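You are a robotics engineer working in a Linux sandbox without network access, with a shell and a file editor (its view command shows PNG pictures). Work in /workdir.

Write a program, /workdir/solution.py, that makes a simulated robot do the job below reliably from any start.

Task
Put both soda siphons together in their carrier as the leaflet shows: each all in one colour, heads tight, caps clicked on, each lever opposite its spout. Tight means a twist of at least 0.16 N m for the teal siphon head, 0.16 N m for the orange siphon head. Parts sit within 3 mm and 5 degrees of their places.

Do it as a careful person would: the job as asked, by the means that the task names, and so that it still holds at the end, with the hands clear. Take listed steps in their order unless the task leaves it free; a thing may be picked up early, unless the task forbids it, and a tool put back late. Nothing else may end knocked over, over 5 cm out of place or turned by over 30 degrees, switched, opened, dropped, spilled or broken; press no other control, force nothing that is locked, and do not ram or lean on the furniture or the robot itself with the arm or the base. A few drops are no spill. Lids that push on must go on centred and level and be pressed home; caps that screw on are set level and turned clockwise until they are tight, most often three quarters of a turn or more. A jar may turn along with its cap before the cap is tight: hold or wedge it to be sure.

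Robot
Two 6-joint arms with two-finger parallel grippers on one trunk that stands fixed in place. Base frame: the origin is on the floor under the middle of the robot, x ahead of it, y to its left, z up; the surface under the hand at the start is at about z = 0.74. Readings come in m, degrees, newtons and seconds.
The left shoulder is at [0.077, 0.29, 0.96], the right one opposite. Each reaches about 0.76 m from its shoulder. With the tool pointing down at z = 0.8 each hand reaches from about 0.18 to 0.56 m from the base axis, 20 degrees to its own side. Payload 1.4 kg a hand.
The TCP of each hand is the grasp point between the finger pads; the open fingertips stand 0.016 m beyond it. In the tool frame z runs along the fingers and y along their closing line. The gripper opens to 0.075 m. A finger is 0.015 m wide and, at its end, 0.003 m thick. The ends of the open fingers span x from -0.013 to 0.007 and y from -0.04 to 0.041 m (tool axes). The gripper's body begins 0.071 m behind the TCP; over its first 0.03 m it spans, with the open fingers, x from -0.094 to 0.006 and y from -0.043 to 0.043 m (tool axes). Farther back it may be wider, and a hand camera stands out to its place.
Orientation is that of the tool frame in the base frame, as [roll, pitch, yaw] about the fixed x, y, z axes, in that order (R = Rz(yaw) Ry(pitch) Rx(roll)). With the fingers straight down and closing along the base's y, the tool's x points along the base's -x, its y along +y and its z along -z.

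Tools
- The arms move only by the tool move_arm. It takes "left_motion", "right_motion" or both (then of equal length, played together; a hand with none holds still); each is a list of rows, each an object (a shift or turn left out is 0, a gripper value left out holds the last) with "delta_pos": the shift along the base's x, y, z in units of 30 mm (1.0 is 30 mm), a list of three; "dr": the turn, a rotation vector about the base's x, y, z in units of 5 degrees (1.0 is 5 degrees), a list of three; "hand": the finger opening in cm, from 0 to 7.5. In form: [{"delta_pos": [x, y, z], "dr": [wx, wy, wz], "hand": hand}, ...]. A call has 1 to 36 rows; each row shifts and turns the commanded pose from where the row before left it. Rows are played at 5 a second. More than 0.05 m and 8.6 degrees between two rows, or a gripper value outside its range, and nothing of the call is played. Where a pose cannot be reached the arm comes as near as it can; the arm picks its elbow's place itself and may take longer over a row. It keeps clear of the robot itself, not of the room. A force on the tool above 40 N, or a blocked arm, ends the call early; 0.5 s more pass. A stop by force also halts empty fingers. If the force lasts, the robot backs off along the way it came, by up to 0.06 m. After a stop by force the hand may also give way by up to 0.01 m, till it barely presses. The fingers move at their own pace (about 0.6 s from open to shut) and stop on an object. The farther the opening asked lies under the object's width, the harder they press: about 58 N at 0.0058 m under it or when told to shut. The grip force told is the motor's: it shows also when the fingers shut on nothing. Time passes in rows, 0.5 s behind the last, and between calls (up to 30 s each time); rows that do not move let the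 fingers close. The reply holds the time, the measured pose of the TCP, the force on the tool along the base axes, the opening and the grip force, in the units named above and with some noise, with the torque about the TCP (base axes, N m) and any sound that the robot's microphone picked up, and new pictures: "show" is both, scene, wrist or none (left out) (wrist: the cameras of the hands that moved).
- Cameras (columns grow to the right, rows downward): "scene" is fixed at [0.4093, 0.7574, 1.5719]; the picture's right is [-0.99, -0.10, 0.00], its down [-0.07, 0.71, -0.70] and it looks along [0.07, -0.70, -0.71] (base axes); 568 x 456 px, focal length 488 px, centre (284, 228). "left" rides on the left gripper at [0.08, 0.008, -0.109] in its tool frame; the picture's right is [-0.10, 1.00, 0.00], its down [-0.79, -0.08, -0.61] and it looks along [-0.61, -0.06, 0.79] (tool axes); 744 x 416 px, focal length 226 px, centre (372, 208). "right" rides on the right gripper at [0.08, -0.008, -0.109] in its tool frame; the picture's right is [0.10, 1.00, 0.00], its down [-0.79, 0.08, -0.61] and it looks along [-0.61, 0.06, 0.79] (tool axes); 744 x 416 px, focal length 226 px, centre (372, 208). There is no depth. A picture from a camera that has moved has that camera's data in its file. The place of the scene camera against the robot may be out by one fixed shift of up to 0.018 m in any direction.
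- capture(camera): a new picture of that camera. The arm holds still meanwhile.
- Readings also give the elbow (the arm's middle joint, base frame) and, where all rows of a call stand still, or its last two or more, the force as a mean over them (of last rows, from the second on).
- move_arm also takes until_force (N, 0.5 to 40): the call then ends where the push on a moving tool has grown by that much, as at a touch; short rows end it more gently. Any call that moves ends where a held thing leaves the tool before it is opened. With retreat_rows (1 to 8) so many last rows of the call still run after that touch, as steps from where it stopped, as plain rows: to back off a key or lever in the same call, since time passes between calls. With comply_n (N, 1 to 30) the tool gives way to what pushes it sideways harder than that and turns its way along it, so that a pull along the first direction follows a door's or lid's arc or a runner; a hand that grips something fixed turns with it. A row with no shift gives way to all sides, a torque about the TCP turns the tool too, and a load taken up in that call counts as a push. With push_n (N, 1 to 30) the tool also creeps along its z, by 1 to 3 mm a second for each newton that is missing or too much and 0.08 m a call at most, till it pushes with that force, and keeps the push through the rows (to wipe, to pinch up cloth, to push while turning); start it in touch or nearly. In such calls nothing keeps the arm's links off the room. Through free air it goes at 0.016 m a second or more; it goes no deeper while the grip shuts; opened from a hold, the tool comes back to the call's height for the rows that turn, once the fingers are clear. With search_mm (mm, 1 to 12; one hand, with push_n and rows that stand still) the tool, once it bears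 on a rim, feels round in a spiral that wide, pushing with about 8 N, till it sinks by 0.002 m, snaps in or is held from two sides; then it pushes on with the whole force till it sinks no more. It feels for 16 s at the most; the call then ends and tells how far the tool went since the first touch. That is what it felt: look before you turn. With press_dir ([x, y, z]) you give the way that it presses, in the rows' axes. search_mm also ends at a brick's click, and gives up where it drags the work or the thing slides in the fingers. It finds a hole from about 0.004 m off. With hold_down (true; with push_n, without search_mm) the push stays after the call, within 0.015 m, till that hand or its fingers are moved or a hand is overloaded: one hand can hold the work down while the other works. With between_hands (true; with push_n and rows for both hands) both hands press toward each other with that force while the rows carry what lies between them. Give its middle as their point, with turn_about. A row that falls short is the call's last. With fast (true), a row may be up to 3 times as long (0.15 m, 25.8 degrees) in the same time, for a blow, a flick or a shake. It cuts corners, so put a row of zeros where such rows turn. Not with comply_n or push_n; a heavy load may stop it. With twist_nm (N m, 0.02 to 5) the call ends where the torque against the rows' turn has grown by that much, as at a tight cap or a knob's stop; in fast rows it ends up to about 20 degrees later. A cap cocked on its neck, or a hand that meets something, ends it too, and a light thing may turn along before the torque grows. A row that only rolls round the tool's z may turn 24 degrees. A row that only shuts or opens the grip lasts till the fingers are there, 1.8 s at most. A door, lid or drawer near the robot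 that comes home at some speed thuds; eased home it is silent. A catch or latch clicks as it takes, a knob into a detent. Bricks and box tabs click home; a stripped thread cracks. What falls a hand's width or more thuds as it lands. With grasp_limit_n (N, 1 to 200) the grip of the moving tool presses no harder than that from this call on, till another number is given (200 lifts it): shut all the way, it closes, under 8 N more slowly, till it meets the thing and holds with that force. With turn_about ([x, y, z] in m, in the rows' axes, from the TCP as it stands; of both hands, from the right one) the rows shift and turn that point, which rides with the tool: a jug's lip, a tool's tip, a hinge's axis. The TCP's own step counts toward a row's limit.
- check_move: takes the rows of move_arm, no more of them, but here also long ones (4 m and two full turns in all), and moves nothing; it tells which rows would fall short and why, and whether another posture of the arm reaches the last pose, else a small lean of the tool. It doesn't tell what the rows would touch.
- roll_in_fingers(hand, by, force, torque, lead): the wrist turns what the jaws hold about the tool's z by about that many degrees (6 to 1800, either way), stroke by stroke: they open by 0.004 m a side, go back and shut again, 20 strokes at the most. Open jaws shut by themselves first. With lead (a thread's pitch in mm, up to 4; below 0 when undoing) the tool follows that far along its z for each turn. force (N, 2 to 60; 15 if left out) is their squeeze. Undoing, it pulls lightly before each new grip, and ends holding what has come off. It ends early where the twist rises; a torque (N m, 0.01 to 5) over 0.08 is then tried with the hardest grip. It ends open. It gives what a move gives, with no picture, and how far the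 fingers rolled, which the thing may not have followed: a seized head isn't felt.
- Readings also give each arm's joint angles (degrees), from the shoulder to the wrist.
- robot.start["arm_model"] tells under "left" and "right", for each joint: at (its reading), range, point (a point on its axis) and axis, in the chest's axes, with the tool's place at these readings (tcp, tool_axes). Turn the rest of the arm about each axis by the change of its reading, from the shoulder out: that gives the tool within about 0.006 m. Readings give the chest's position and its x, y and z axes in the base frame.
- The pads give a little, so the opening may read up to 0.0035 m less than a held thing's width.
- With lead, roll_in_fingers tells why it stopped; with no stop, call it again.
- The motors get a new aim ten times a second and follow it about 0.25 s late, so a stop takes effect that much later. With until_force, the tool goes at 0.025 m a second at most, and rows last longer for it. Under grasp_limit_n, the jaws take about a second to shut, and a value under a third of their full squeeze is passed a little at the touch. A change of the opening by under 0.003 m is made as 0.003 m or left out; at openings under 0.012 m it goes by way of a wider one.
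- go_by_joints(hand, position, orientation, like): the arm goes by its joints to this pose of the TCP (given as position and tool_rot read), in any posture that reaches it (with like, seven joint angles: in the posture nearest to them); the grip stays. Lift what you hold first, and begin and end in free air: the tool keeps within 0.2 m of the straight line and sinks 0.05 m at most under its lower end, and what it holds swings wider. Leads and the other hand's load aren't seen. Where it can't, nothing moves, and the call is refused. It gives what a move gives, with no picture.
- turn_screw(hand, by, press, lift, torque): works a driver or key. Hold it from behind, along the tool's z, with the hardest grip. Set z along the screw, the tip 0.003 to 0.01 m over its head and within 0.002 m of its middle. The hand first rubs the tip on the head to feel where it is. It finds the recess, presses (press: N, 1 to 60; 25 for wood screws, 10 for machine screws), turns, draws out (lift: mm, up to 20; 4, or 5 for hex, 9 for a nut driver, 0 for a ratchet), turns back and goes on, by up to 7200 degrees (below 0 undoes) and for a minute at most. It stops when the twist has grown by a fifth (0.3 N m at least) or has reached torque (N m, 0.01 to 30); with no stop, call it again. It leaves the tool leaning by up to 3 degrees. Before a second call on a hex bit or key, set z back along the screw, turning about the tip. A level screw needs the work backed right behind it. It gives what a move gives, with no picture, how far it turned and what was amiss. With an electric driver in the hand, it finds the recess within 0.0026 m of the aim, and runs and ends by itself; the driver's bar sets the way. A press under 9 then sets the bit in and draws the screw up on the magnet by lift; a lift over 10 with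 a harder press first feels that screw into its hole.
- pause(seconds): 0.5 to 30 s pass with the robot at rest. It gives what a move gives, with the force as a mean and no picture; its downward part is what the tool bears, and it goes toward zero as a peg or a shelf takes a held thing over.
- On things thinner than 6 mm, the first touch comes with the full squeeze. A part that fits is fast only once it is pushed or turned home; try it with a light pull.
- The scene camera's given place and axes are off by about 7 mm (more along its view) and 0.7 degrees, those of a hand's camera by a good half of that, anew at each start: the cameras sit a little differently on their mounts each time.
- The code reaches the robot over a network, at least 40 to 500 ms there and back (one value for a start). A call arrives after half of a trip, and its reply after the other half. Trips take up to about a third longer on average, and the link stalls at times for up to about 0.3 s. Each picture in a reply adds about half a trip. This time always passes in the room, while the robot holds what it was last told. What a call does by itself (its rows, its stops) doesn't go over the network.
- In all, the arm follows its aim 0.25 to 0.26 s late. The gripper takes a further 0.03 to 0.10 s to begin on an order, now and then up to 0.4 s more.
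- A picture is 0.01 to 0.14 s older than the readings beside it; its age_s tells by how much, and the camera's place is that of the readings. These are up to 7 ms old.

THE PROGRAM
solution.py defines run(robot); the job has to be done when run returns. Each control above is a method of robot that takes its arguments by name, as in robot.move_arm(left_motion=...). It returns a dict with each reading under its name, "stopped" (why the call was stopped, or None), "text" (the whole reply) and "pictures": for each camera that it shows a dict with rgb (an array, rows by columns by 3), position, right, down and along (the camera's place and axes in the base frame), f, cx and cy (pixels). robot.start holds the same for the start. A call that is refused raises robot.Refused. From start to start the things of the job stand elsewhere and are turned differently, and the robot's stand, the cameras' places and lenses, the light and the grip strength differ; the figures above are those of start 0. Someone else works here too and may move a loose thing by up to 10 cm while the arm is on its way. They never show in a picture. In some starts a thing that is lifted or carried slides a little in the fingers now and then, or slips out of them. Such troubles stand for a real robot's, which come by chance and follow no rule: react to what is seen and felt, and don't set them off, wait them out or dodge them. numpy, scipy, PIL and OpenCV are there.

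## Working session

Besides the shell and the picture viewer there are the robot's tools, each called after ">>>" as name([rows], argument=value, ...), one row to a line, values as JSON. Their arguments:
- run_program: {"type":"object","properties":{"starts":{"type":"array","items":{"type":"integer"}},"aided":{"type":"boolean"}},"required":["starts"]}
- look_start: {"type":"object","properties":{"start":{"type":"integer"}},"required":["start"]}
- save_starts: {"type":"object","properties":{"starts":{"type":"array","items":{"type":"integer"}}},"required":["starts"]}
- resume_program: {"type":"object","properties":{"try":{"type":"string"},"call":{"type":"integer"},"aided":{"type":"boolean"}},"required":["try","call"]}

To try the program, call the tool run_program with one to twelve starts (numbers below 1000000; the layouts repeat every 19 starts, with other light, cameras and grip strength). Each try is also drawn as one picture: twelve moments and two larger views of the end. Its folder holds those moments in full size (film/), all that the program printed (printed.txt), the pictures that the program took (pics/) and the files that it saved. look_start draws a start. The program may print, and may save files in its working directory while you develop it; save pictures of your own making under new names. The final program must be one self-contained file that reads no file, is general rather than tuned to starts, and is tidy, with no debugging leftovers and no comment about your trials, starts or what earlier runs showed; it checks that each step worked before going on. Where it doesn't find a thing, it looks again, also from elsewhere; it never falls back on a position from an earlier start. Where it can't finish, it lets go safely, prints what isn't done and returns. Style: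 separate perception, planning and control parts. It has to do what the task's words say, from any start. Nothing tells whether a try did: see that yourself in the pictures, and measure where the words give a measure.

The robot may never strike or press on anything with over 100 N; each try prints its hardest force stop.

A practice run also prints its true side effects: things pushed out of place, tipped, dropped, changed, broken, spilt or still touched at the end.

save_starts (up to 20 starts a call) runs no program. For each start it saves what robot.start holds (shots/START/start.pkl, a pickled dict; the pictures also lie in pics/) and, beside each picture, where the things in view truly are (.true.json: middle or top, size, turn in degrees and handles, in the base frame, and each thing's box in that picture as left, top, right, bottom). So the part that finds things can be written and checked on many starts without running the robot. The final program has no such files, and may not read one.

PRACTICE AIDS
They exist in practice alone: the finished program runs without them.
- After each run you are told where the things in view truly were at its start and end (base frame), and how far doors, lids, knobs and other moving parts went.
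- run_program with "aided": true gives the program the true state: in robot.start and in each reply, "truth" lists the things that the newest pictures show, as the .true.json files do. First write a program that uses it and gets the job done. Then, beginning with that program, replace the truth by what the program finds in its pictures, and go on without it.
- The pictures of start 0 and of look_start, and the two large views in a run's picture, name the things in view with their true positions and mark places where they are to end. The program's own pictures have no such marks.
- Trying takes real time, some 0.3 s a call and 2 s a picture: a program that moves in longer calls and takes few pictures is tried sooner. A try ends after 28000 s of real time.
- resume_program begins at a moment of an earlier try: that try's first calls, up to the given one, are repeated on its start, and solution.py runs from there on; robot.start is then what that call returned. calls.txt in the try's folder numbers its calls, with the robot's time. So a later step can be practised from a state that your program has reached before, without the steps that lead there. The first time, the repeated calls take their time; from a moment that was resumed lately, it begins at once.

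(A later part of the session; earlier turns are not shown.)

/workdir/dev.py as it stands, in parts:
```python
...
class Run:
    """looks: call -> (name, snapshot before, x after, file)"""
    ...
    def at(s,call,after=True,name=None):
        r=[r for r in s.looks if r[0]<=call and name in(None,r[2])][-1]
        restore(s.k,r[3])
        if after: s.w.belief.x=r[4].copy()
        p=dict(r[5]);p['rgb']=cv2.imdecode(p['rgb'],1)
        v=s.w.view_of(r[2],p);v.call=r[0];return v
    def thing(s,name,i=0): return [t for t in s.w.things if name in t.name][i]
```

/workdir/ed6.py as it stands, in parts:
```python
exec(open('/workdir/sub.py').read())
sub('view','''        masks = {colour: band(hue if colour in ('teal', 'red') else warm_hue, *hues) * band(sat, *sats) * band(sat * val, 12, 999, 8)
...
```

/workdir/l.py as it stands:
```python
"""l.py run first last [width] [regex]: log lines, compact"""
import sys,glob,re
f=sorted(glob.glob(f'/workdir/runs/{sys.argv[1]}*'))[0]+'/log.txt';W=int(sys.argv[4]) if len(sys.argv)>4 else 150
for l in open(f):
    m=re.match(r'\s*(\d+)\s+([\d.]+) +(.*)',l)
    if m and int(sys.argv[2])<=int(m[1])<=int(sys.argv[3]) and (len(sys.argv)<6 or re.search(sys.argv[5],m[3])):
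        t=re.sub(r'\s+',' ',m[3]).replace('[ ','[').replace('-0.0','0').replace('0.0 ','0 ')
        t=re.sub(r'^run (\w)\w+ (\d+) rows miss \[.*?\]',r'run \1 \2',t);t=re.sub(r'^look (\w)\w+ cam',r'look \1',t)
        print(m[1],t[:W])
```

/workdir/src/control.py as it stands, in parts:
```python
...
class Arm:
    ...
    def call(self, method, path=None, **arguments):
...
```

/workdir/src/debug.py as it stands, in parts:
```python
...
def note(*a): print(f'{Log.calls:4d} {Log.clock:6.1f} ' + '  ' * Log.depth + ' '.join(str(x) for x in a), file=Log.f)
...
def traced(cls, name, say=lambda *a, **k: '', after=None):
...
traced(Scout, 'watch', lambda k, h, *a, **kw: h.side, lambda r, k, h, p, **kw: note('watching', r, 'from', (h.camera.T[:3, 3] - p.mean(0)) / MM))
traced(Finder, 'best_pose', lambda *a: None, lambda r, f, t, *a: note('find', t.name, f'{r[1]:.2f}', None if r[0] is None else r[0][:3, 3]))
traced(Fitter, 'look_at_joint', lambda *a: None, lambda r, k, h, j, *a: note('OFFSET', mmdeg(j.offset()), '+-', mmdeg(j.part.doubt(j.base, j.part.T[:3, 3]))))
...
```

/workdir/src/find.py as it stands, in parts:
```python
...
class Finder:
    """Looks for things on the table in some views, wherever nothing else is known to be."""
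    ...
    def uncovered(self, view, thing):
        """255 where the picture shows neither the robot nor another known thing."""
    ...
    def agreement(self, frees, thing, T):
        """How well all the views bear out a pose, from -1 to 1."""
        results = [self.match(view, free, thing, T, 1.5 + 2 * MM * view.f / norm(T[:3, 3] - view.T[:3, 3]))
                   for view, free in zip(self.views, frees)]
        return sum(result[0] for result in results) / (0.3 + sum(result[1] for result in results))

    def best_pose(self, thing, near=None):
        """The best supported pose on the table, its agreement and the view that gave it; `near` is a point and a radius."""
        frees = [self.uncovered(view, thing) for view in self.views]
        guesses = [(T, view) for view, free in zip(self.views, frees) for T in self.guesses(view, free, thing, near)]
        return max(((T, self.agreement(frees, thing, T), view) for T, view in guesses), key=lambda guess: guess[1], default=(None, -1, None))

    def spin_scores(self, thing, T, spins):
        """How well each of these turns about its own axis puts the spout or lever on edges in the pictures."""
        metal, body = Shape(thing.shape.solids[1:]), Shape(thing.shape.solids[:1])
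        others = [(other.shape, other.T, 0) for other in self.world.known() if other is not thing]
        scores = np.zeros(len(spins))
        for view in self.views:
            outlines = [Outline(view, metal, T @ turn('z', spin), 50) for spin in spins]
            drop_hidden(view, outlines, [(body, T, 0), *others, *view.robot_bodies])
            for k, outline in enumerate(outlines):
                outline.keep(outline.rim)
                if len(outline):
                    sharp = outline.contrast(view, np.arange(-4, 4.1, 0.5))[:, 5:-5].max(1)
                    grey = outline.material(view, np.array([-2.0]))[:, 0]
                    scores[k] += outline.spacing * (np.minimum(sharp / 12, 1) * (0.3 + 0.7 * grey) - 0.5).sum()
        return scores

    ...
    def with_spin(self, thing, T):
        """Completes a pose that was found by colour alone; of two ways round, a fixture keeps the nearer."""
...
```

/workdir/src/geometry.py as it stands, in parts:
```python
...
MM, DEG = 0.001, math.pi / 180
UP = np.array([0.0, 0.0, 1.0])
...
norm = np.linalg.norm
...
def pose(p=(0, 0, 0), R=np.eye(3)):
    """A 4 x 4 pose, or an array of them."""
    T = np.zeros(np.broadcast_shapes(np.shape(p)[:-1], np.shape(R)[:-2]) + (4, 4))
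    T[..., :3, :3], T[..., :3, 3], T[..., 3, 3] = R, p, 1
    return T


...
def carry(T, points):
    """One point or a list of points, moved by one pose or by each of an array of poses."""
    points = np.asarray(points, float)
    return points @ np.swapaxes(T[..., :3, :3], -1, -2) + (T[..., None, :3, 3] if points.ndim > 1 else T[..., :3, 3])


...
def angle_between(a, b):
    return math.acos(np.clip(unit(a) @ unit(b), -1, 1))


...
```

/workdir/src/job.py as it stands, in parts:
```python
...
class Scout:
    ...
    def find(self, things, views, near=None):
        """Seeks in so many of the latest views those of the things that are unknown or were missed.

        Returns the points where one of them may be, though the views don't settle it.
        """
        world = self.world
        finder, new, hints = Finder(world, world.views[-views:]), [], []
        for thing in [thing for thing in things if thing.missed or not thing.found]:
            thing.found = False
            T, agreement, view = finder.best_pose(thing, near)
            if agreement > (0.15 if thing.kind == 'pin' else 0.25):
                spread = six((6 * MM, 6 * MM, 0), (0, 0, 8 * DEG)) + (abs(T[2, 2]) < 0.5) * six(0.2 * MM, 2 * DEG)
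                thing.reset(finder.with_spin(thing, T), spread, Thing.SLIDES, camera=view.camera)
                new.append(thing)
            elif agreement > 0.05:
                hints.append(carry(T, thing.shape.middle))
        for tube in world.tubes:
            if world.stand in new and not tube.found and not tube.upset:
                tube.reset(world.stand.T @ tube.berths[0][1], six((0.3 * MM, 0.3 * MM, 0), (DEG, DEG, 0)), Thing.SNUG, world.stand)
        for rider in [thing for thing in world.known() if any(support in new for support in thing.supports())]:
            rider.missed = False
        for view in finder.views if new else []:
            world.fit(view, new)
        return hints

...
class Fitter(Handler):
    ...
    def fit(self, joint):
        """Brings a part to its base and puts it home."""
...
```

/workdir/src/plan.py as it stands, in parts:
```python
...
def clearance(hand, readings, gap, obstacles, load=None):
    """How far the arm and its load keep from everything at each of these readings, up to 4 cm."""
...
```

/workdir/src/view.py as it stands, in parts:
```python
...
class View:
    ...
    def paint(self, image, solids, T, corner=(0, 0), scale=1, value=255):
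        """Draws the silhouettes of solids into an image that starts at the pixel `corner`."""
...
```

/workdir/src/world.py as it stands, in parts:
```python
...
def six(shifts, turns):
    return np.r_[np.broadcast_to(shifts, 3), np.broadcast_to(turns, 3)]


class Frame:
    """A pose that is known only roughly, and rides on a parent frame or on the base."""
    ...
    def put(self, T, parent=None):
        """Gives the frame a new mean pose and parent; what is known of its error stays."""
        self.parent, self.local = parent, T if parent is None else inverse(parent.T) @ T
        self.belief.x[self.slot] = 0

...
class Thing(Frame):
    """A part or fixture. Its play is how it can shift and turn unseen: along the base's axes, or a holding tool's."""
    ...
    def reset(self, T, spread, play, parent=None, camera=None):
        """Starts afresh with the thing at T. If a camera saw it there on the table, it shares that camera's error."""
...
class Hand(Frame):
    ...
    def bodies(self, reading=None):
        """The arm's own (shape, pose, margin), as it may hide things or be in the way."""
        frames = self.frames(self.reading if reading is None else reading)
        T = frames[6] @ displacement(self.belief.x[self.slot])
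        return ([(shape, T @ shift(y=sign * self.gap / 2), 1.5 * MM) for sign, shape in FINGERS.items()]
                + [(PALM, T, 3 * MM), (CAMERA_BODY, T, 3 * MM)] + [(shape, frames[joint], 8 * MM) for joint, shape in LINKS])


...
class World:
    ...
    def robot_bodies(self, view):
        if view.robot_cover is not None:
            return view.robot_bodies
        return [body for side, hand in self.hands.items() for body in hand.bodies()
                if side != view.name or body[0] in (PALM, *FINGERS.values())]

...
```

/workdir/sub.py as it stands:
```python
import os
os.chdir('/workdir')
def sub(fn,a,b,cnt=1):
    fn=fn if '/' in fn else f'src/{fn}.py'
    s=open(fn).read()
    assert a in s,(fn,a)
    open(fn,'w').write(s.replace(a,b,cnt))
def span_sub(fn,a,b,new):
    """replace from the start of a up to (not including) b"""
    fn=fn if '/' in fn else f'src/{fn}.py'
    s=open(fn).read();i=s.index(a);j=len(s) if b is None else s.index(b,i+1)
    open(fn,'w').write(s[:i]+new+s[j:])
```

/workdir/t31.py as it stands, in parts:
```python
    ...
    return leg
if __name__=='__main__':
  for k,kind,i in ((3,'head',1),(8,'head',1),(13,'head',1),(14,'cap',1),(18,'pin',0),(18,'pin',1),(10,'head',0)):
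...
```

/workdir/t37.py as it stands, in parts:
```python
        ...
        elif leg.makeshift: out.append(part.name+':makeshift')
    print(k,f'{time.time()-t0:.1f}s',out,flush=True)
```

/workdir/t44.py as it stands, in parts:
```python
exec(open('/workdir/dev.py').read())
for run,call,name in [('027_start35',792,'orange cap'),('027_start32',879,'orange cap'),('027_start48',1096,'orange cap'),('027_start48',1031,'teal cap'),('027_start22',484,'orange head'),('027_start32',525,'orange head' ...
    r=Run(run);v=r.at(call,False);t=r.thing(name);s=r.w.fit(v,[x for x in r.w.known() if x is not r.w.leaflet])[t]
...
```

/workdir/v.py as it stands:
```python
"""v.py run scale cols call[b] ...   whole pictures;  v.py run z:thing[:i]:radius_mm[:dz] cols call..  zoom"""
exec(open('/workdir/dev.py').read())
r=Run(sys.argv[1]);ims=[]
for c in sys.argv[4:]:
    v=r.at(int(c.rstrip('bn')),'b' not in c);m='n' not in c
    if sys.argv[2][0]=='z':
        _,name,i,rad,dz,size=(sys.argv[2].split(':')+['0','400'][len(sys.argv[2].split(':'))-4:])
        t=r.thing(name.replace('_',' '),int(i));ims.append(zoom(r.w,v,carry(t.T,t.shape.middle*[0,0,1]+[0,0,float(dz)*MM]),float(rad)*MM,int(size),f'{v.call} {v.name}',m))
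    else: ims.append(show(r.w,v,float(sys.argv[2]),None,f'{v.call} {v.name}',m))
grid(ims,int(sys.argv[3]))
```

```bash
cd /workdir; cat > ed7.py <<'EOF'
exec(open('/workdir/sub.py').read())
span_sub('find','    def best_pose(self','    def spin_scores','''    def candidates(self, thing, near):
        """Poses on the table that differ in how the thing's axis points, the best supported first: each with its agreement and its view."""
        frees = [self.uncovered(view, thing) for view in self.views]
        guesses = [(T, self.agreement(frees, thing, T), view) for view, free in zip(self.views, frees) for T in self.guesses(view, free, thing, near)]
        chosen = []
        for guess in sorted(guesses, key=lambda guess: -guess[1]):
            if all(angle_between(guess[0][:3, 2], other[0][:3, 2]) > 12 * DEG for other in chosen):
                chosen.append(guess)
        return [guess for guess in chosen[:10] if guess[1] > 0.6 * chosen[0][1]]

    def place(self, thing, T, view):
        spread = six((6 * MM, 6 * MM, 0), (0, 0, 8 * DEG)) + (abs(T[2, 2]) < 0.5) * six(0.2 * MM, 2 * DEG)
        thing.reset(T, spread, Thing.SLIDES, camera=view.camera)

    def trial(self, thing, T, view):
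        """The share of the thing's edges that the views show once it is fitted from this pose."""
        belief, edges = self.world.belief, np.array([0.0, 10.0])
        x, P = belief.x.copy(), belief.P.copy()
        self.place(thing, T, view)
        views = sorted(self.views, key=lambda other: norm(T[:3, 3] - other.T[:3, 3]) / other.f)[:4]
        for other in views:
            self.world.fit(other, [thing])
        for other in views:
            for sighting in self.world.fit(other, [thing]).values():
                edges += sighting.outline.spacing * np.array([np.sum(sighting.clear / (1 + (sighting.misses / 0.7) ** 2)), len(sighting.outline)])
        belief.x, belief.P, thing.found = x, P, False
        for other in views:
            other.T = other.camera.T
        return edges[0] / edges[1]

    def find(self, thing, near=None):
        """Puts a thing where the views show it. If they only hint at a place, that is returned; `near` is a point and a radius."""
        thing.found = False
        candidates = self.candidates(thing, near)
        good = [(self.with_spin(thing, T), view) for T, agreement, view in candidates if agreement > (0.15 if thing.kind == 'pin' else 0.25)]
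        if good:
            self.place(thing, *(max(good, key=lambda guess: self.trial(thing, *guess)) if thing.upset and len(good) > 1 else good[0]))
        return [carry(T, thing.shape.middle) for T, agreement, _ in candidates[:not good] if agreement > 0.05]

''')
span_sub('job','        for thing in [thing for thing in things if thing.missed','        for tube in world.tubes','''        for thing in [thing for thing in things if thing.missed or not thing.found]:
            hints += finder.find(thing, near)
            new += [thing] * thing.found
''')
sub('debug',"traced(Finder, 'best_pose', lambda *a: None, lambda r, f, t, *a: note('find', t.name, f'{r[1]:.2f}', None if r[0] is None else r[0][:3, 3]))",
"""traced(Finder, 'candidates', lambda *a: None, lambda r, f, t, *a: note('find', t.name, [f'{a:.2f}/{math.degrees(angle_between(T[:3, 2], UP)):.0f}' for T, a, v in r], r[0][0][:3, 3] if r else None))
traced(Finder, 'trial', lambda *a: None, lambda r, f, t, T, v: note('trial', f'{r:.2f}', T[:3, 2]))""")
EOF
python3 ed7.py; cat > t45.py <<'EOF'
"""t45.py run thing i call...: re-find with upset from the looks at these calls"""
exec(open('/workdir/dev.py').read())
def refind(run,name,i,calls,say=True):
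    r=Run(run);w=r.w;saved=[]
    for c in calls:
        v=r.at(c);v.T=v.camera.T;saved.append((v,v.camera.T,w.robot_bodies(v)))
    t=r.thing(name,i);T0=t.T;last=t.middle
    w.views=[];w.spare_frames=[Frame(w.belief) for _ in range(8)]
    for v,T,b in saved:
        fr=w.spare_frames.pop();fr.put(T);w.belief.P[fr.slot,fr.slot]=np.diag(six(0.7*MM,0.15*DEG)**2)
        v.camera,v.T,v.robot_bodies=fr,T,b;v.robot_cover=np.zeros(v.size[::-1],np.uint8)
        for s,TT,_ in b: v.paint(v.robot_cover,s.solids,TT)
        w.views.append(v)
    t.upset=True;t.found=False;f=Finder(w,w.views);t0=time.time()
    cs=f.candidates(t,(last,0.14))
    print(run,name,calls,'was axis',T0[:3,2])
    print('   ',' | '.join(f'{a:.2f} {f.trial(t,f.with_spin(t,T),v):.2f} lean {math.degrees(angle_between(T[:3,2],UP)):.0f} off {math.degrees(angle_between(T[:3,2],T0[:3,2])):.0f}' for T,a,v in cs),f'{time.time()-t0:.1f}s')
if __name__=='__main__':
    refind('027_start48','teal cap',0,[1026,1027,1028]);refind('027_start48','teal cap',0,[1033,1034,1035]);refind('027_start48','teal cap',0,[1039,1040,1041]);refind('027_start48','teal cap',0,[1039,1040,1043])
    refind('027_start35','orange cap',0,[787,790,795]);refind('027_start22','orange head',0,[481,484]);refind('027_start32','orange cap',0,[876,879])
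EOF
python3 t45.py
```

```text
027_start48 teal cap [1026, 1027, 1028] was axis [-0.    0.01  1.  ]
    0.67 0.19 lean 90 off 90 | 0.65 0.21 lean 180 off 180 | 0.63 0.74 lean 0 off 0 | 0.58 0.24 lean 90 off 90 | 0.56 0.25 lean 90 off 90 | 0.55 0.25 lean 90 off 90 | 0.46 0.50 lean 90 off 90 | 0.44 0.40 lean 90 off 90 | 0.41 0.43 lean 90 off 90 1.3s
027_start48 teal cap [1033, 1034, 1035] was axis [0.9  0.43 0.05]
    0.67 0.64 lean 0 off 87 | 0.67 0.23 lean 90 off 95 | 0.64 0.25 lean 180 off 93 | 0.63 0.16 lean 90 off 80 | 0.60 0.27 lean 90 off 85 | 0.59 0.14 lean 90 off 70 | 0.56 0.19 lean 90 off 11 | 0.56 0.21 lean 90 off 5 | 0.55 0.26 lean 90 off 169 | 0.53 0.25 lean 90 off 175 1.6s
027_start48 teal cap [1039, 1040, 1041] was axis [0.31 0.95 0.03]
    0.57 0.12 lean 90 off 78 | 0.56 0.18 lean 90 off 93 | 0.56 0.63 lean 0 off 88 | 0.55 0.27 lean 90 off 72 | 0.54 0.22 lean 180 off 92 | 0.52 0.21 lean 90 off 87 | 0.51 0.20 lean 90 off 57 | 0.51 0.27 lean 90 off 123 | 0.48 0.20 lean 90 off 42 | 0.46 0.22 lean 90 off 138 1.4s
027_start48 teal cap [1039, 1040, 1043] was axis [0. 0. 1.]
    0.63 0.22 lean 180 off 180 | 0.61 0.27 lean 90 off 90 | 0.60 0.72 lean 0 off 0 | 0.58 0.25 lean 90 off 90 | 0.57 0.22 lean 90 off 90 | 0.53 0.22 lean 90 off 90 | 0.47 0.46 lean 90 off 90 | 0.45 0.40 lean 90 off 90 | 0.45 0.39 lean 90 off 90 | 0.44 0.39 lean 90 off 90 1.4s
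027_start35 orange cap [787, 790, 795] was axis [0. 0. 1.]
    0.46 0.83 lean 0 off 0 | 0.45 0.26 lean 180 off 180 | 0.43 0.18 lean 90 off 90 | 0.43 0.30 lean 90 off 90 | 0.41 0.10 lean 90 off 90 | 0.41 0.20 lean 90 off 90 | 0.40 0.32 lean 90 off 90 | 0.40 0.19 lean 90 off 90 | 0.40 0.24 lean 90 off 90 | 0.40 0.27 lean 90 off 90 1.8s
027_start22 orange head [481, 484] was axis [0.64 0.77 0.01]
    0.51 0.53 lean 90 off 5 | 0.49 0.37 lean 90 off 10 | 0.47 0.37 lean 90 off 20 | 0.47 0.25 lean 107 off 18 | 0.46 0.35 lean 107 off 27 | 0.44 0.34 lean 90 off 25 | 0.44 0.23 lean 107 off 39 | 0.42 0.15 lean 107 off 53 | 0.41 0.27 lean 107 off 20 | 0.31 0.28 lean 107 off 30 1.7s
027_start32 orange cap [876, 879] was axis [0. 0. 1.]
    0.34 0.62 lean 0 off 0 | 0.31 0.19 lean 90 off 90 | 0.29 0.24 lean 90 off 90 | 0.29 0.35 lean 90 off 90 | 0.28 0.30 lean 180 off 180 | 0.28 0.25 lean 90 off 90 1.2s
```

```bash
cd /workdir; sed -n 95,185p src/geometry.py; cat t39.py t7.py; python3 l.py 027_start33 40 140 230 'TEXT|STEP|SETBACK|take|drag|park'
```

```text
    """A pose at a whose z axis points to b."""
    z = unit(np.subtract(b, a))
    x = unit(np.cross([0, 1, 0] if abs(z[1]) < 0.9 else [1, 0, 0], z))
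    return pose(a, np.column_stack([x, np.cross(z, x), z]))


def between(A, B, fractions):
    """Poses on the straight way from A to B."""
    t = np.asarray(fractions, float)[:, None]
    R = Rotation.from_rotvec(t * rotation_vector(B @ inverse(A))).as_matrix() @ A[:3, :3]
    return pose(A[:3, 3] * (1 - t) + B[:3, 3] * t, R)


def mismatch(A, B):
    """The shift and the turn that take the pose A to B."""
    return np.concatenate([B[..., :3, 3] - A[..., :3, 3], rotation_vector(B @ inverse(A))], -1)


def heading(v):
    return math.atan2(v[1], v[0])


def angle_between(a, b):
    return math.acos(np.clip(unit(a) @ unit(b), -1, 1))


# ======================================================================================
# Models: kinematics of one arm, in the frame of its foot
# ======================================================================================

FEET = {'left': (0.06, 0.3, 0.96), 'right': (0.06, -0.3, 0.96)}
SHOULDER, UPPER_ARM, FOREARM, WRIST = 0.02, 0.264, (0.245, 0.06), 0.074
WRIST_TO_TOOL = turn('y', math.pi) @ shift(0.044, 0, 0.1663)
JOINT_LOW = np.array([-140, -88, 28, -88, -88, -118]) * DEG
JOINT_HIGH = np.array([140, 118, 175, 88, 88, 118]) * DEG


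def tool_pose(point, bearing, tilt, roll=0.0):
    """The fingers lean by `tilt` from straight down toward `bearing` and are rolled about themselves."""
    return pose(point) @ turn('z', bearing) @ turn('y', math.pi - np.asarray(tilt)) @ turn('z', roll)


def joint_frames(q):
    """The frames of the six joints and, last, of the tool."""
    q = np.moveaxis(q, -1, 0)
    steps = [turn('z', q[0]), shift(x=SHOULDER) @ turn('y', q[1]), shift(z=UPPER_ARM) @ turn('y', q[2] - math.pi / 2),
             shift(FOREARM[0], 0, FOREARM[1]) @ turn('y', q[3] - math.pi / 2), shift(z=-WRIST) @ turn('x', q[4]),
             turn('z', q[5]), WRIST_TO_TOOL]
    return np.stack(list(itertools.accumulate(steps, np.matmul)), -3)


def forward(q):
    return joint_frames(q)[..., 6, :, :]


def joint_axes(frames):
    return frames[range(6), :3, [2, 1, 1, 1, 0, 2]]


def joint_twists(frames, point):
    """How a point on the tool shifts and turns for each joint's turn, as columns."""
    axes = joint_axes(frames)
    return np.hstack([np.cross(axes, point - frames[:6, :3, 3]), axes]).T


def joints_for(T):
    """The joint angles that put the tool at T, or NaN where it is out of reach."""
    W = T @ inverse(WRIST_TO_TOOL)
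    x, y, z = np.moveaxis(W[..., :3, 3], -1, 0)
    yaw = np.arctan2(y, x)
    c, s = np.cos(yaw)[..., None], np.sin(yaw)[..., None]
    ahead, aside = c * W[..., 0, :3] + s * W[..., 1, :3], c * W[..., 1, :3] - s * W[..., 0, :3]
    pitch = np.arctan2(ahead[..., 2], W[..., 2, 2])
    r, h = np.hypot(x, y) - SHOULDER + WRIST * np.sin(pitch), z + WRIST * np.cos(pitch)
    fore = math.hypot(*FOREARM)
    cosine = (r * r + h * h - UPPER_ARM ** 2 - fore ** 2) / (2 * UPPER_ARM * fore)
    bend = np.arccos(np.where(abs(cosine) <= 1, cosine, np.nan))
    shoulder = np.arctan2(r, h) - np.arctan2(fore * np.sin(bend), UPPER_ARM + fore * cosine)
    elbow = bend + math.pi / 2 - math.atan2(*FOREARM)
    return np.stack([yaw, shoulder, elbow, wrap(pitch + math.pi - shoulder - elbow),
                     -np.arcsin(aside[..., 2].clip(-1, 1)), np.arctan2(aside[..., 0], aside[..., 1])], -1)


def weight_torques(q):
    """About what the arm's own weight puts on each joint, in N m."""
    frames = joint_frames(q)
    at = frames[:, :3, 3]
    middles = np.array([at[0], (at[1] + at[2]) / 2, (at[2] + at[3]) / 2, (at[3] + at[4]) / 2, at[4],
                        carry(frames[6], (-0.039, 0, -0.086))])
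    weights = np.outer([0, 1.3, 1.0, 0.45, 0.35, 0.6], -9.81 * UP)
    return np.array([axis @ np.cross(middles[j:] - at[j], weights[j:]).sum(0) for j, axis in enumerate(joint_axes(frames))])
exec(open('/workdir/t16.py').read().split('if __na'+'me__')[0])
r=Run(sys.argv[1]);c=int(sys.argv[2]);r.at(c);w=r.w;part=w.loads()[0];st=r.k.steps()
j=[s.action.args[0] for s in st if getattr(s.action.args[0],'part',None) is part][0]
T=Transfer(w,part,j.goals(),j.rises());E=np.nonzero(T.hold==T.held)[0];print(len(E),T.cost[E]);g=T.grasps[-1];print(g/[1,1,1,MM],part.parent.gap)
for e in E[np.argsort(T.cost[E])][:4]:
    leg=T.leg(e);R=leg.hand.readings_for(shift(z=np.linspace(0.004,leg.rise,5))@leg.tool)
    c={t.name:clearance(leg.hand,R,leg.width+OPENING,[(t.shape,t.T,0)]).min() for t in w.known() if t is not part}
    c['self']=clearance(leg.hand,R,leg.width+OPENING,[(part.shape,leg.place,-0.003)]).min()
    print(np.round(R[0]/DEG),sorted((round(v/MM,1),n) for n,v in c.items())[:3])
exec(open('/workdir/dev.py').read())
SEAT={'seal':(.148,.035),'tube':(.033,.155),'head':(.154,.05),'pin':(.181,.045),'cap':(.1913,.05)}
for k in map(int,sys.argv[1:]):
    st=pickle.load(open(f'shots/{k}/start.pkl','rb'));t0=time.time()
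    TR={}
    for n in('scene','left','right'):
        for t in json.load(open(f'shots/{k}/pics/000_{n}.true.json'))['things']: TR[t['name'],tuple(t['centre'])]=t
    w=World(st);seed(w,TR.values())
    if not w.leaflet.found:
        V=[w.view_of(n,st['pictures'][n]) for n in w.cameras]
        for v in V: w.remember(v)
        w.leaflet.reset(Finder(w,V).leaflet_pose(),np.zeros(6),Thing.SLIDES)
    out=[]
    for group in (w.bottles,w.seals,w.tubes,w.heads,w.pins,w.caps):
        if group[0].kind in('seal','tube','pin'): group.sort(key=lambda t:-t.T[1,3])
        for i,part in enumerate(group):
            B=w.carrier.T@shift(0,POCKET_Y*(1-2*i),POCKET_FLOOR)
            h,rise=SEAT.get(part.kind,(0,.063))
            G=B@shift(z=h)@turn('z',math.pi)
            goals=G[None] if part.kind=='cap' else G@turn('z',SPINS)
            def fin():
                if part.kind=='head':
                    part.reset(G@shift(z=-0.009),np.zeros(6),Thing.SLIDES);s=find_sweep(w,part)
                    out.append('NOSWEEP!!' if s is None else f'[{s.hand.side[0]}{s.first/DEG:.0f},{s.last/DEG:.0f}]')
                else: part.reset(G,np.zeros(6),Thing.SLIDES)
            if not part.found: out.append(f'{part.kind}?');fin();continue
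            rises=({'tube':.075,'bottle':.06}.get(part.kind,.045),rise)
            t1=time.time()
            T=Transfer(w,part,goals,rises)
            if T.easiest_take() is None: out.append(f'{part.kind}:NOTAKE!!');fin();continue
            leg=T.best_leg()
            if leg is None or T.total>6: T=Transfer(w,part,goals,rises,table_poses(w,part));leg=T.best_leg()
            if leg is None: out.append(f'{part.kind}:NONE!!');fin();continue
            legs=[T.leg(e) for e in T.chain]
            out.append(f'{part.kind}:'+''.join(l.hand.side[0].upper()+f'{math.degrees(math.acos(-l.grasp[2,2])):.0f}' for l in legs[::2])+f'({T.total:.1f}'+(f',{time.time()-t1:.0f}s)' if time.time()-t1>2 else ')'))
            fin()
    print(k,f'{time.time()-t0:.0f}s',f'{__import__("resource").getrusage(0).ru_maxrss // 1024}MB',' '.join(out),flush=True)
53 STEP fit teal bottle
53 take teal bottle right lean 52 at [0.38 0.27 0.74] q [60. 55. 62. 9. 1. -4.]
53 park left
54 TEXT ['right hand out of reach, approached as far as the arm can: row 35 (row 35: the arm would meet the other arm; short by 0.01 m and 2.0 degrees)']
72 SETBACK the right hand didn't get there
72 STEP fit teal bottle
74 TEXT ['right hand out of reach, approached as far as the arm can: row 1 (row 1: the arm would meet the other arm; short by 0.007 m and 0 degrees)']
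76 SETBACK the right hand didn't get there
76 STEP fit teal bottle
78 TEXT ['right hand out of reach, approached as far as the arm can: row 2 (row 2: the arm would meet the other arm; short by 0.005 m and 0 degrees)']
80 SETBACK the right hand didn't get there
80 STEP fit teal bottle
82 TEXT ['right hand out of reach, approached as far as the arm can: row 1 (row 1: the arm would meet the other arm; short by 0.016 m and 1.0 degrees)']
84 SETBACK the right hand didn't get there
84 STEP fit teal bottle
86 TEXT ['right hand out of reach, approached as far as the arm can: row 1 (row 1: the arm would meet the other arm; short by 0.028 m and 1.0 degrees)']
88 SETBACK the right hand didn't get there
88 STEP fit teal bottle
90 TEXT ['right hand out of reach, approached as far as the arm can: row 1 (row 1: the arm would meet the other arm; short by 0.02 m and 1.0 degrees)']
92 SETBACK the right hand didn't get there
92 STEP fit teal bottle
94 TEXT ['right hand out of reach, approached as far as the arm can: row 1 (row 1: the arm would meet the other arm; short by 0.019 m and 1.0 degrees)']
96 SETBACK the right hand didn't get there
96 STEP fit teal bottle
98 TEXT ['right hand out of reach, approached as far as the arm can: row 1 (row 1: the arm would meet the other arm; short by 0.011 m and 0 degrees)']
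100 SETBACK the right hand didn't get there
100 STEP leave
102 TEXT ['right hand out of reach, approached as far as the arm can: row 2 (row 2: the arm would meet the other arm; short by 0.005 m and 0 degrees)']
104 SETBACK the right hand didn't get there
104 STEP leave
106 TEXT ['right hand out of reach, approached as far as the arm can: row 2 (row 2: the arm would meet the other arm; short by 0.009 m and 0 degrees)']
108 SETBACK the right hand didn't get there
108 STEP leave
110 TEXT ['right hand out of reach, approached as far as the arm can: row 2 (row 2: the arm would meet the other arm; short by 0.009 m and 0 degrees)']
112 SETBACK the right hand didn't get there
```

```bash
cd /workdir; python3 l.py 027_start33 26 74 170; cat > t46.py <<'EOF'
exec(open('/workdir/dev.py').read())
r=Run('027_start33')
for c in (55,60,70,75):
    r.at(c);w=r.w;R,L=w.hands['right'],w.hands['left']
    print(c,np.round(R.reading/DEG),np.round(L.reading/DEG),R.T[:3,3],L.T[:3,3],[round(clearance(R,R.reading[None],R.gap,[b])[0]/MM) for b in L.bodies()])
EOF
python3 t46.py; ls runs/027_start33/film
```

```text
26 look s 3.2mm 0.17deg wcarrier:326/99 tbottle:116/98 obottle:106/99 bstand:135/98
26 find teal head 0.75 [0.45 -0.6 0.76]
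26 find orange head 0.66 [0.35 -0.32 0.76]
26 find teal cap 0.59 [0.47 -0.21 0.74]
26 find orange cap 0.58 [0.75 -0.52 0.74]
26 find red seal 0.72 [0.35 0.09 0.74]
26 find red seal 0.71 [0.51 0.05 0.74]
26 find brass pin 0.53 [0.4 -0.37 0.74]
26 find brass pin 0.32 [0.45 06 0.74]
26 FOUND edge -0.762 vs -0.770 pleaflet[0.802 -0.131] wcarrier[0.593 -0.13 ] tbottle[0.382 0.268] obottle[0.698 0.208] bstand[0.515 -0.337] wtube[0.522 -0.368] wtube[0.508 -
26 STEP clear_the_way
26 fetch orange cap
26 drag orange cap
27 run r 30 [-0.5 1.7 -4.2 0 0.2 0.0]
28 look r 2.2mm 0.21deg ocap:157/99^3.7
33 trim 5 calls [1.3 -5.6 13.3 -0.2 -1.0 0.4] -> [-0.6 0.1 3.1 0.2 0.4 0.4] True
34 run r 3 [-0.6 1.4 -2.6 0.1 -0.1 -0.1]
35 look r 0.6mm 0.11deg ocap:119/99
47 trim 12 calls [0.9 -1.0 -2.0 0 0.2 0.2] -> [1.1 -0.2 -0.6 0.7 -0.2 0.6] False
50 run r 5 [0 0.3 -0.9 -0.2 -0.3 0.1]
50 search orange cap
51 look s 1.5mm 0.09deg wcarrier:322/99 tbottle:110/98 obottle:108/99 bstand:136/98 wtube:27/97 wtube:27/97 thead:81/99 ohead:72/98 tcap:33/77 rseal:36/99 rseal:36/99 MISSED
52 look l 1.3mm 0.29deg wcarrier:489/98^2.3 tbottle:151/99 obottle:160/99^2.4 bstand:163/99^2.7 wtube:96/99^2.8 wtube:134/99^2.6 tcap:106/99^2.1 rseal:81/99^1.6 bpin:86/99^1
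53 look r 0.0mm 0.00deg MISSED:orange cap
53 find orange cap 0.60 [0.73 -0.53 0.76]
53 STEP fit teal bottle
53 take teal bottle right lean 52 at [0.38 0.27 0.74] q [60. 55. 62. 9. 1. -4.]
53 park left
54 TEXT ['right hand out of reach, approached as far as the arm can: row 35 (row 35: the arm would meet the other arm; short by 0.01 m and 2.0 degrees)']
55 run r 35 [12.7 -2.9 -1.9 0.7 1.2 -2.1]
56 look r 1.9mm 0.15deg tbottle:390/99^2.6 obottle:351/99^1.4
61 trim 5 calls [-9.3 3.8 5.5 -0.5 -1.2 1.9] -> [-13.1 3.8 -12.0 -3.8 -4.0 -1.5] False
62 run r 8 [21.2 6.6 25.6 5.6 -1.2 -1.9]
63 look r 2.2mm 0.47deg tbottle:357/98^16.6 obottle:330/97^3.2
64 run r 4 [20.1 3.5 29.8 5.2 -1.8 -2.0]
65 run r 4 [18.8 2.2 29.0 4.2 -1.0 -2.0]
66 run r 4 [19.4 3.9 29.4 4.9 -1.0 -1.9]
67 run r 4 [20.8 5.7 29.6 5.6 -1.4 -2.0]
68 run r 5 [21.1 6.1 29.5 5.8 -1.4 -2.1]
69 run r 5 [20.2 6.0 29.6 5.6 -1.2 -2.1]
72 SETBACK the right hand didn't get there
72 STEP fit teal bottle
72 recover 
74 TEXT ['right hand out of reach, approached as far as the arm can: row 1 (row 1: the arm would meet the other arm; short by 0.007 m and 0 degrees)']
55 [-22.  63.  82. -30.   4. -92.] [  0. -20. 105.  55.  -0.   0.] [ 0.68 -0.5   0.81] [0.34 0.3  1.08] [27, 27, 27, 27, 27, 27, 27, 27]
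60 [59. 54. 49. 22.  1. -6.] [  0. -20. 105.  55.  -0.   0.] [0.39 0.26 0.93] [0.34 0.3  1.08] [29, -15, -5, 29, 29, 29, 29, 29]
70 [58. 55. 59.  7.  2. -6.] [  0. -20. 105.  55.  -0.   0.] [0.4  0.27 0.9 ] [0.34 0.3  1.08] [30, 5, 23, 30, 30, 30, 30, 30]
75 [58. 55. 59.  7.  2. -6.] [  0. -20. 105.  55.  -0.   0.] [0.4  0.27 0.9 ] [0.34 0.3  1.08] [30, 5, 23, 30, 30, 30, 30, 30]
00_0s.png
01_7s.png
02_31s.png
03_46s.png
04_69s.png
05_80s.png
06_98s.png
07_113s.png
08_128s.png
09_144s.png
10_170s.png
11_183s.png
```

```bash
cd /workdir; grep -h TEXT runs/026*/log.txt runs/027*/log.txt | sed 's/^.*TEXT//; s/[0-9.]\+/N/g' | cut -c1-170 | sort | uniq -c | sort -rn | head -20; grep -l "out of reach" runs/02[67]*/log.txt; python3 l.py 027_start40 0 9999 170 'SETBACK|TEXT|line_up|watching' | tail -22
```

```text
     12  ['heard: snap']
     11  ['right hand out of reach, approached as far as the arm can: row N (row N: the arm would meet the other arm; short by N m and N degrees)']
      4  ['stopped in row N (right hand): the held thing left the tool; the commanded pose is now the measured one']
      1  ['stopped in row N (right hand): the force on the tool passed its limit at N N (the readings are from after the stop); the commanded pose is now the measured one']
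      1  ['stopped in row N (right hand): the arm was blocked; the commanded pose is now the measured one']
      1  ['heard: thud, thud']
      1  ['heard: thud', 'stopped in row N (left hand): the held thing left the tool; the commanded pose is now the measured one']
runs/027_start33/log.txt
288 line_up right q [30. 20. 93. 4. -1. -3.]
388 watching True from [-141.21 -30.21 123.14]
403 watching True from [-113.6 -84.84 120.86]
415 watching False from [-31.85 253.58 9.56]
415 line_up right q [-2. 58. 57. 71. 75. -83.]
473 SETBACK the right hand didn't get there
477 SETBACK the right hand didn't get there
481 SETBACK the right hand didn't get there
484 watching False from [-31.14 254.01 12.17]
484 line_up right q [-3. 58. 57. 72. 76. -82.]
630 watching True from [-140.99 -30.32 123.86]
655 watching True from [-144.72 0.45 121.31]
684 watching True from [-91.46 159.29 46.7 ]
684 line_up right q [32. 16. 112. -28. -4. -3.]
716 watching True from [-71. 218.97 62.81]
716 line_up right q [18. 42. 39. 69. -1. -6.]
748 watching False from [-357.16 389.14 148.57]
748 line_up right q [40. 44. 48. 51. -41. -45.]
763 TEXT ['heard: snap']
781 watching False from [-358.58 513.79 148.83]
781 line_up right q [19. 36. 53. 59. -2. -6.]
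800 TEXT ['heard: snap']
```

```bash
cd /workdir; python3 l.py 027_start36 32 191 200 '^(?!run|trim|fingers)' | cut -c1-200
```

```text
32 look l 0.0mm 0.00deg 
32 find brass pin 0.21 [0.29 -0.18 0.74]
32 FOUND edge -0.690 vs -0.710 pleaflet[0.742 0.065] wcarrier[0.522 07 ] tbottle[0.538 0.218] obottle[0.414 0.166] bstand[0.41 -0.302] wtube[0.413 -0.27 ] wtube[0.407 -0.334] thead[0.377 -0.175] ohead
32 STEP clear_the_way
32 STEP fit teal bottle
32 take teal bottle left lean 52 at [0.54 0.22 0.74] q [-10. 18. 124. -14. -3. -2.]
34 look l 3.5mm 0.50deg wcarrier:469/99^6.2 tbottle:341/99^7.0
37 look l 2.3mm 0.40deg wcarrier:529/99^3.1 tbottle:474/99^2.9 obottle:118/97^5.2
41 look l 1.1mm 0.17deg wcarrier:564/99 tbottle:385/98
43 look l 1.9mm 0.34deg wcarrier:246/99^5.2 tbottle:364/99 bstand:149/99^6.6 wtube:291/99^6.8 wtube:42/98^6.4 tcap:88/99^5.2 ocap:108/99^3.6
43 watch right
44 watching True from [-114.37 -200.46 60.71]
44 line_up left q [-37. 26. 92. 10. 5. 6.]
46 look l 0.4mm 0.25deg wcarrier:321/98^1.3 tbottle:387/99 bstand:181/99^1.7 wtube:40/99^1.6 tcap:51/99^2.3
47 look r 4.2mm 0.55deg wcarrier:657/98^14.5 obottle:281/99^17.4 rseal:100/97^3.8 bpin:132/83^4.2
47 OFFSET [1.1 -13.2 40.5 -0.1 0.3 0.0] +- [0.7 0.9 0.3 0.2 0.2 0.2]
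50 enter 
53 look l 0.5mm 0.21deg wcarrier:351/99^14.9 tbottle:359/99 bstand:196/99^1.9 tcap:62/99^2.2
54 look r 0.2mm 0.01deg wcarrier:666/97^14.5 obottle:278/99 rseal:104/97 bpin:124/99^14.1 MISSED:teal bottle
54 SETBACK the teal bottle has shifted in the fingers
54 STEP fit teal bottle
54 recover 
57 look l 2.3mm 0.37deg wcarrier:275/99^13.4 tbottle:334/99 bstand:110/99^3.6 tcap:87/99^4.2
57 watch right
58 watching True from [-153.95 -170.12 61.08]
58 line_up left q [-35. 26. 93. 10. 5. 6.]
60 look l 1.1mm 0.25deg wcarrier:283/98^2.5 tbottle:381/99 bstand:44/99^2.8 tcap:88/99^3.0
61 look r 1.5mm 0.10deg wcarrier:704/97^10.3 obottle:313/98^1.7 rseal:135/99^2.0 bpin:146/99^1.8
61 OFFSET [-0.3 -7.6 41.7 0.1 0.5 0] +- [0.7 0.8 0.3 0.2 0.3 0.2]
64 enter 
66 look l 0.4mm 0.19deg wcarrier:345/99^10.9 tbottle:386/99 bstand:72/99^1.6 tcap:88/99^1.8
67 look r 0.2mm 0.03deg wcarrier:704/97^10.7 obottle:319/97 rseal:140/98 bpin:146/99
67 OFFSET [1.6 -0.2 37.4 -0.2 -0.3 0] +- [0.7 0.8 0.3 0.2 0.3 0.2]
76 look l 0.5mm 0.08deg wcarrier:364/99^11.1 tbottle:375/99 bstand:63/99 tcap:93/99
77 look r 0.2mm 0.02deg wcarrier:711/98^10.6 obottle:319/97 rseal:138/99 bpin:146/99
77 OFFSET [7.2 -1.3 34.2 -0.3 -0.7 0] +- [0.7 0.7 0.3 0.2 0.2 0.2]
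77 SETBACK the teal bottle doesn't go in
77 STEP fit teal bottle
77 recover 
79 put_aside 
79 set_down teal bottle left lean 52 at [0.53 0.3 0.74] q [-2. 17. 126. -14. 1. 1.]
81 look l 0.5mm 0.17deg wcarrier:210/99^17.1 tbottle:376/99
83 look l 0.7mm 0.06deg wcarrier:231/99^1.5 tbottle:376/99
98 look l 0.9mm 0.18deg wcarrier:158/99^2.3 tbottle:395/98
98 take teal bottle left lean 52 at [0.53 0.3 0.74] q [-2. 16. 127. -15. 2. 1.]
100 look l 0.7mm 0.08deg wcarrier:110/99^2.0 tbottle:363/99
102 look l 1.4mm 0.07deg wcarrier:195/99 tbottle:476/99^1.5
109 look l 0.7mm 0.02deg wcarrier:132/99 tbottle:352/99^1.1
109 park right
112 look l 1.6mm 0.19deg wcarrier:219/99^5.1 tbottle:381/99 bstand:144/99^1.7 wtube:268/99^1.6 wtube:29/97^1.6 tcap:92/99^1.4 ocap:111/99^1.2
112 watch right
113 watching True from [-155.16 -173.36 60.06]
113 line_up left q [-38. 27. 91. 11. 6. 6.]
115 look l 0.9mm 0.10deg wcarrier:340/99 tbottle:386/99 bstand:202/96 wtube:153/99 tcap:70/99 ocap:108/99^1.1
116 look r 1.0mm 0.19deg wcarrier:751/99^10.4 obottle:164/98^1.1
116 OFFSET [2.0 -10.5 43.0 0.2 0.4 0] +- [0.7 0.8 0.3 0.2 0.2 0.2]
119 enter 
122 look l 0.9mm 0.21deg wcarrier:387/99^10 tbottle:381/99 bstand:223/98^2.2 wtube:96/99^2.0 tcap:88/99^2.0 ocap:110/99^2.4
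123 look r 1.0mm 0.09deg wcarrier:755/99^9.9 tbottle:319/97^11.9 obottle:168/98
123 OFFSET [-1.9 19.6 38.0 6.8 -2.0 0.1] +- [0.8 1.2 0.2 0.7 0.4 0.2]
138 look l 0.9mm 0.14deg wcarrier:374/98^9.4 tbottle:372/99^10.7 bstand:154/99^1.4 wtube:105/99^1.3 tcap:93/99^1.2 ocap:116/99^1.5
139 look r 0.4mm 0.05deg wcarrier:676/99^8.8 tbottle:158/73^1.2 obottle:172/97
139 OFFSET [3.6 -20.1 36.1 -3.1 -0.5 0] +- [0.5 0.6 0.2 0.2 0.3 0.2]
143 look l 1.3mm 0.20deg wcarrier:390/99^10.2 tbottle:393/99 bstand:214/96^2.4 wtube:92/99^2.2 tcap:92/99^2.7 ocap:112/99^3.0
144 look r 0.2mm 0.03deg wcarrier:755/98^9.4 obottle:176/97
144 OFFSET [1.2 0.8 37.0 0.2 -0.3 0.0] +- [0.6 0.7 0.3 0.2 0.2 0.2]
153 look l 0.4mm 0.10deg wcarrier:376/99^9.1 tbottle:407/98^2.6 bstand:186/97 tcap:93/99 ocap:118/99
154 look r 0.1mm 0.02deg wcarrier:742/98^8.9 obottle:174/97
154 OFFSET [6.2 -1.8 33.4 0.2 0.3 0] +- [0.7 0.7 0.3 0.2 0.3 0.2]
154 SETBACK the teal bottle doesn't go in
154 STEP fit teal bottle
154 recover 
156 park right
159 look l 1.6mm 0.21deg wcarrier:249/99^8.8 tbottle:407/99 bstand:142/99^2.2 wtube:158/99^2.2 tcap:93/99^2.0 ocap:112/99^2.6
159 watch right
160 watching True from [-148.14 -257.51 76.98]
160 line_up left q [-37. 25. 96. 5. 6. 6.]
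162 look l 0.4mm 0.11deg wcarrier:339/99^1.3 tbottle:418/99 bstand:170/99^1.1 wtube:164/99^1.0 tcap:94/99^1.1 ocap:116/99^1.2
163 look r 1.6mm 0.09deg wcarrier:624/97^8.1 obottle:296/97^2.2 bpin:183/98^2.1
163 OFFSET [0.2 -6.0 43.3 0.3 0.6 0] +- [0.6 0.7 0.3 0.2 0.2 0.2]
165 enter 
167 look l 2.9mm 0.36deg wcarrier:351/98^6.1 tbottle:413/99 bstand:184/99^2.6 wtube:138/99^2.7 tcap:94/99^2.5 ocap:116/99^3.2
168 look r 0.7mm 0.12deg wcarrier:628/97 tbottle:323/87^3.4 obottle:299/97 wtube:904/94 bpin:178/98
168 OFFSET [-5.2 8.7 37.8 0.7 0.7 0] +- [0.7 1.3 0.2 0.6 0.3 0.1]
171 look l 0.9mm 0.11deg wcarrier:331/99^1.4 tbottle:409/99^2.9 bstand:147/98 wtube:80/99 tcap:96/99 ocap:118/99
172 look r 0.1mm 0.04deg wcarrier:628/98 tbottle:319/97^2.7 obottle:299/97 wtube:907/93 bpin:178/98
172 OFFSET [0.5 1.3 35.8 -0.3 0.3 0.0] +- [0.7 1.4 0.2 0.6 0.3 0.1]
174 look l 0.4mm 0.02deg wcarrier:299/99 tbottle:413/99^2.7 bstand:140/98 wtube:63/98 tcap:98/99 ocap:120/99
175 look r 0.1mm 0.04deg wcarrier:622/98 tbottle:305/86^1.1 obottle:307/97 wtube:903/96 bpin:178/98
175 OFFSET [1.7 -3.3 36.5 -1.8 -0.1 0] +- [0.3 0.3 0.1 0.2 0.1 0.1]
179 look l 0.7mm 0.05deg wcarrier:342/99 tbottle:418/99 bstand:165/99 wtube:92/99 tcap:94/99 ocap:117/99
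180 look r 0.1mm 0.04deg wcarrier:616/98 tbottle:311/87^1.2 obottle:307/97 wtube:926/96 bpin:178/98
180 OFFSET [0.4 0.3 35.7 -1.0 0.1 0.0] +- [0.2 0.3 0.2 0.1 0.1 0.1]
184 look l 0.5mm 0.08deg wcarrier:369/99 tbottle:419/99 bstand:197/99 wtube:110/99 tcap:96/99 ocap:116/99
185 look r 0.1mm 0.02deg wcarrier:622/97 tbottle:240/86 obottle:307/97 bpin:178/97
185 OFFSET [-1.5 1.0 28.2 -0.8 0.7 0.0] +- [0.3 0.3 0.2 0.1 0.2 0.1]
185 entered [-1.5 1.0 28.2 -0.8 0.7 0.0]
185 push_home 
187 look l 1.2mm 0.20deg wcarrier:442/98 tbottle:399/99 bstand:208/99^1.3 wtube:153/99^1.4 tcap:94/99^1.3 ocap:114/99^1.7
187 home [2.0 -1.1 1.1 -0.3 -0.2 0]
189 confirm 
189 shows_in teal bottle in wood carrier
190 look l 1.8mm 0.25deg wcarrier:255/99^1.9 tbottle:391/99^2.9 bstand:130/99^2.6 wtube:39/99^2.7 tcap:102/99^2.8 ocap:122/99^3.3
191 look r 0.5mm 0.04deg wcarrier:571/97 tbottle:244/97 obottle:293/98 wtube:941/95 bpin:184/99
191 shows True
191 confirmed True [0.7 -1.3 0.8 -0.1 -0.4 0] [([0.5, 019, 0.829], 0, -157.0, 0.752)]
191 STEP fit orange bottle
191 take orange bottle right lean 52 at [0.42 0.17 0.74] q [52. 40. 90. -0. 4. 3.]
191 park left
```

```bash
cd /workdir; python3 v.py 027_start36 1.05 2 46 47 66 67
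```

```text
(no output)
```

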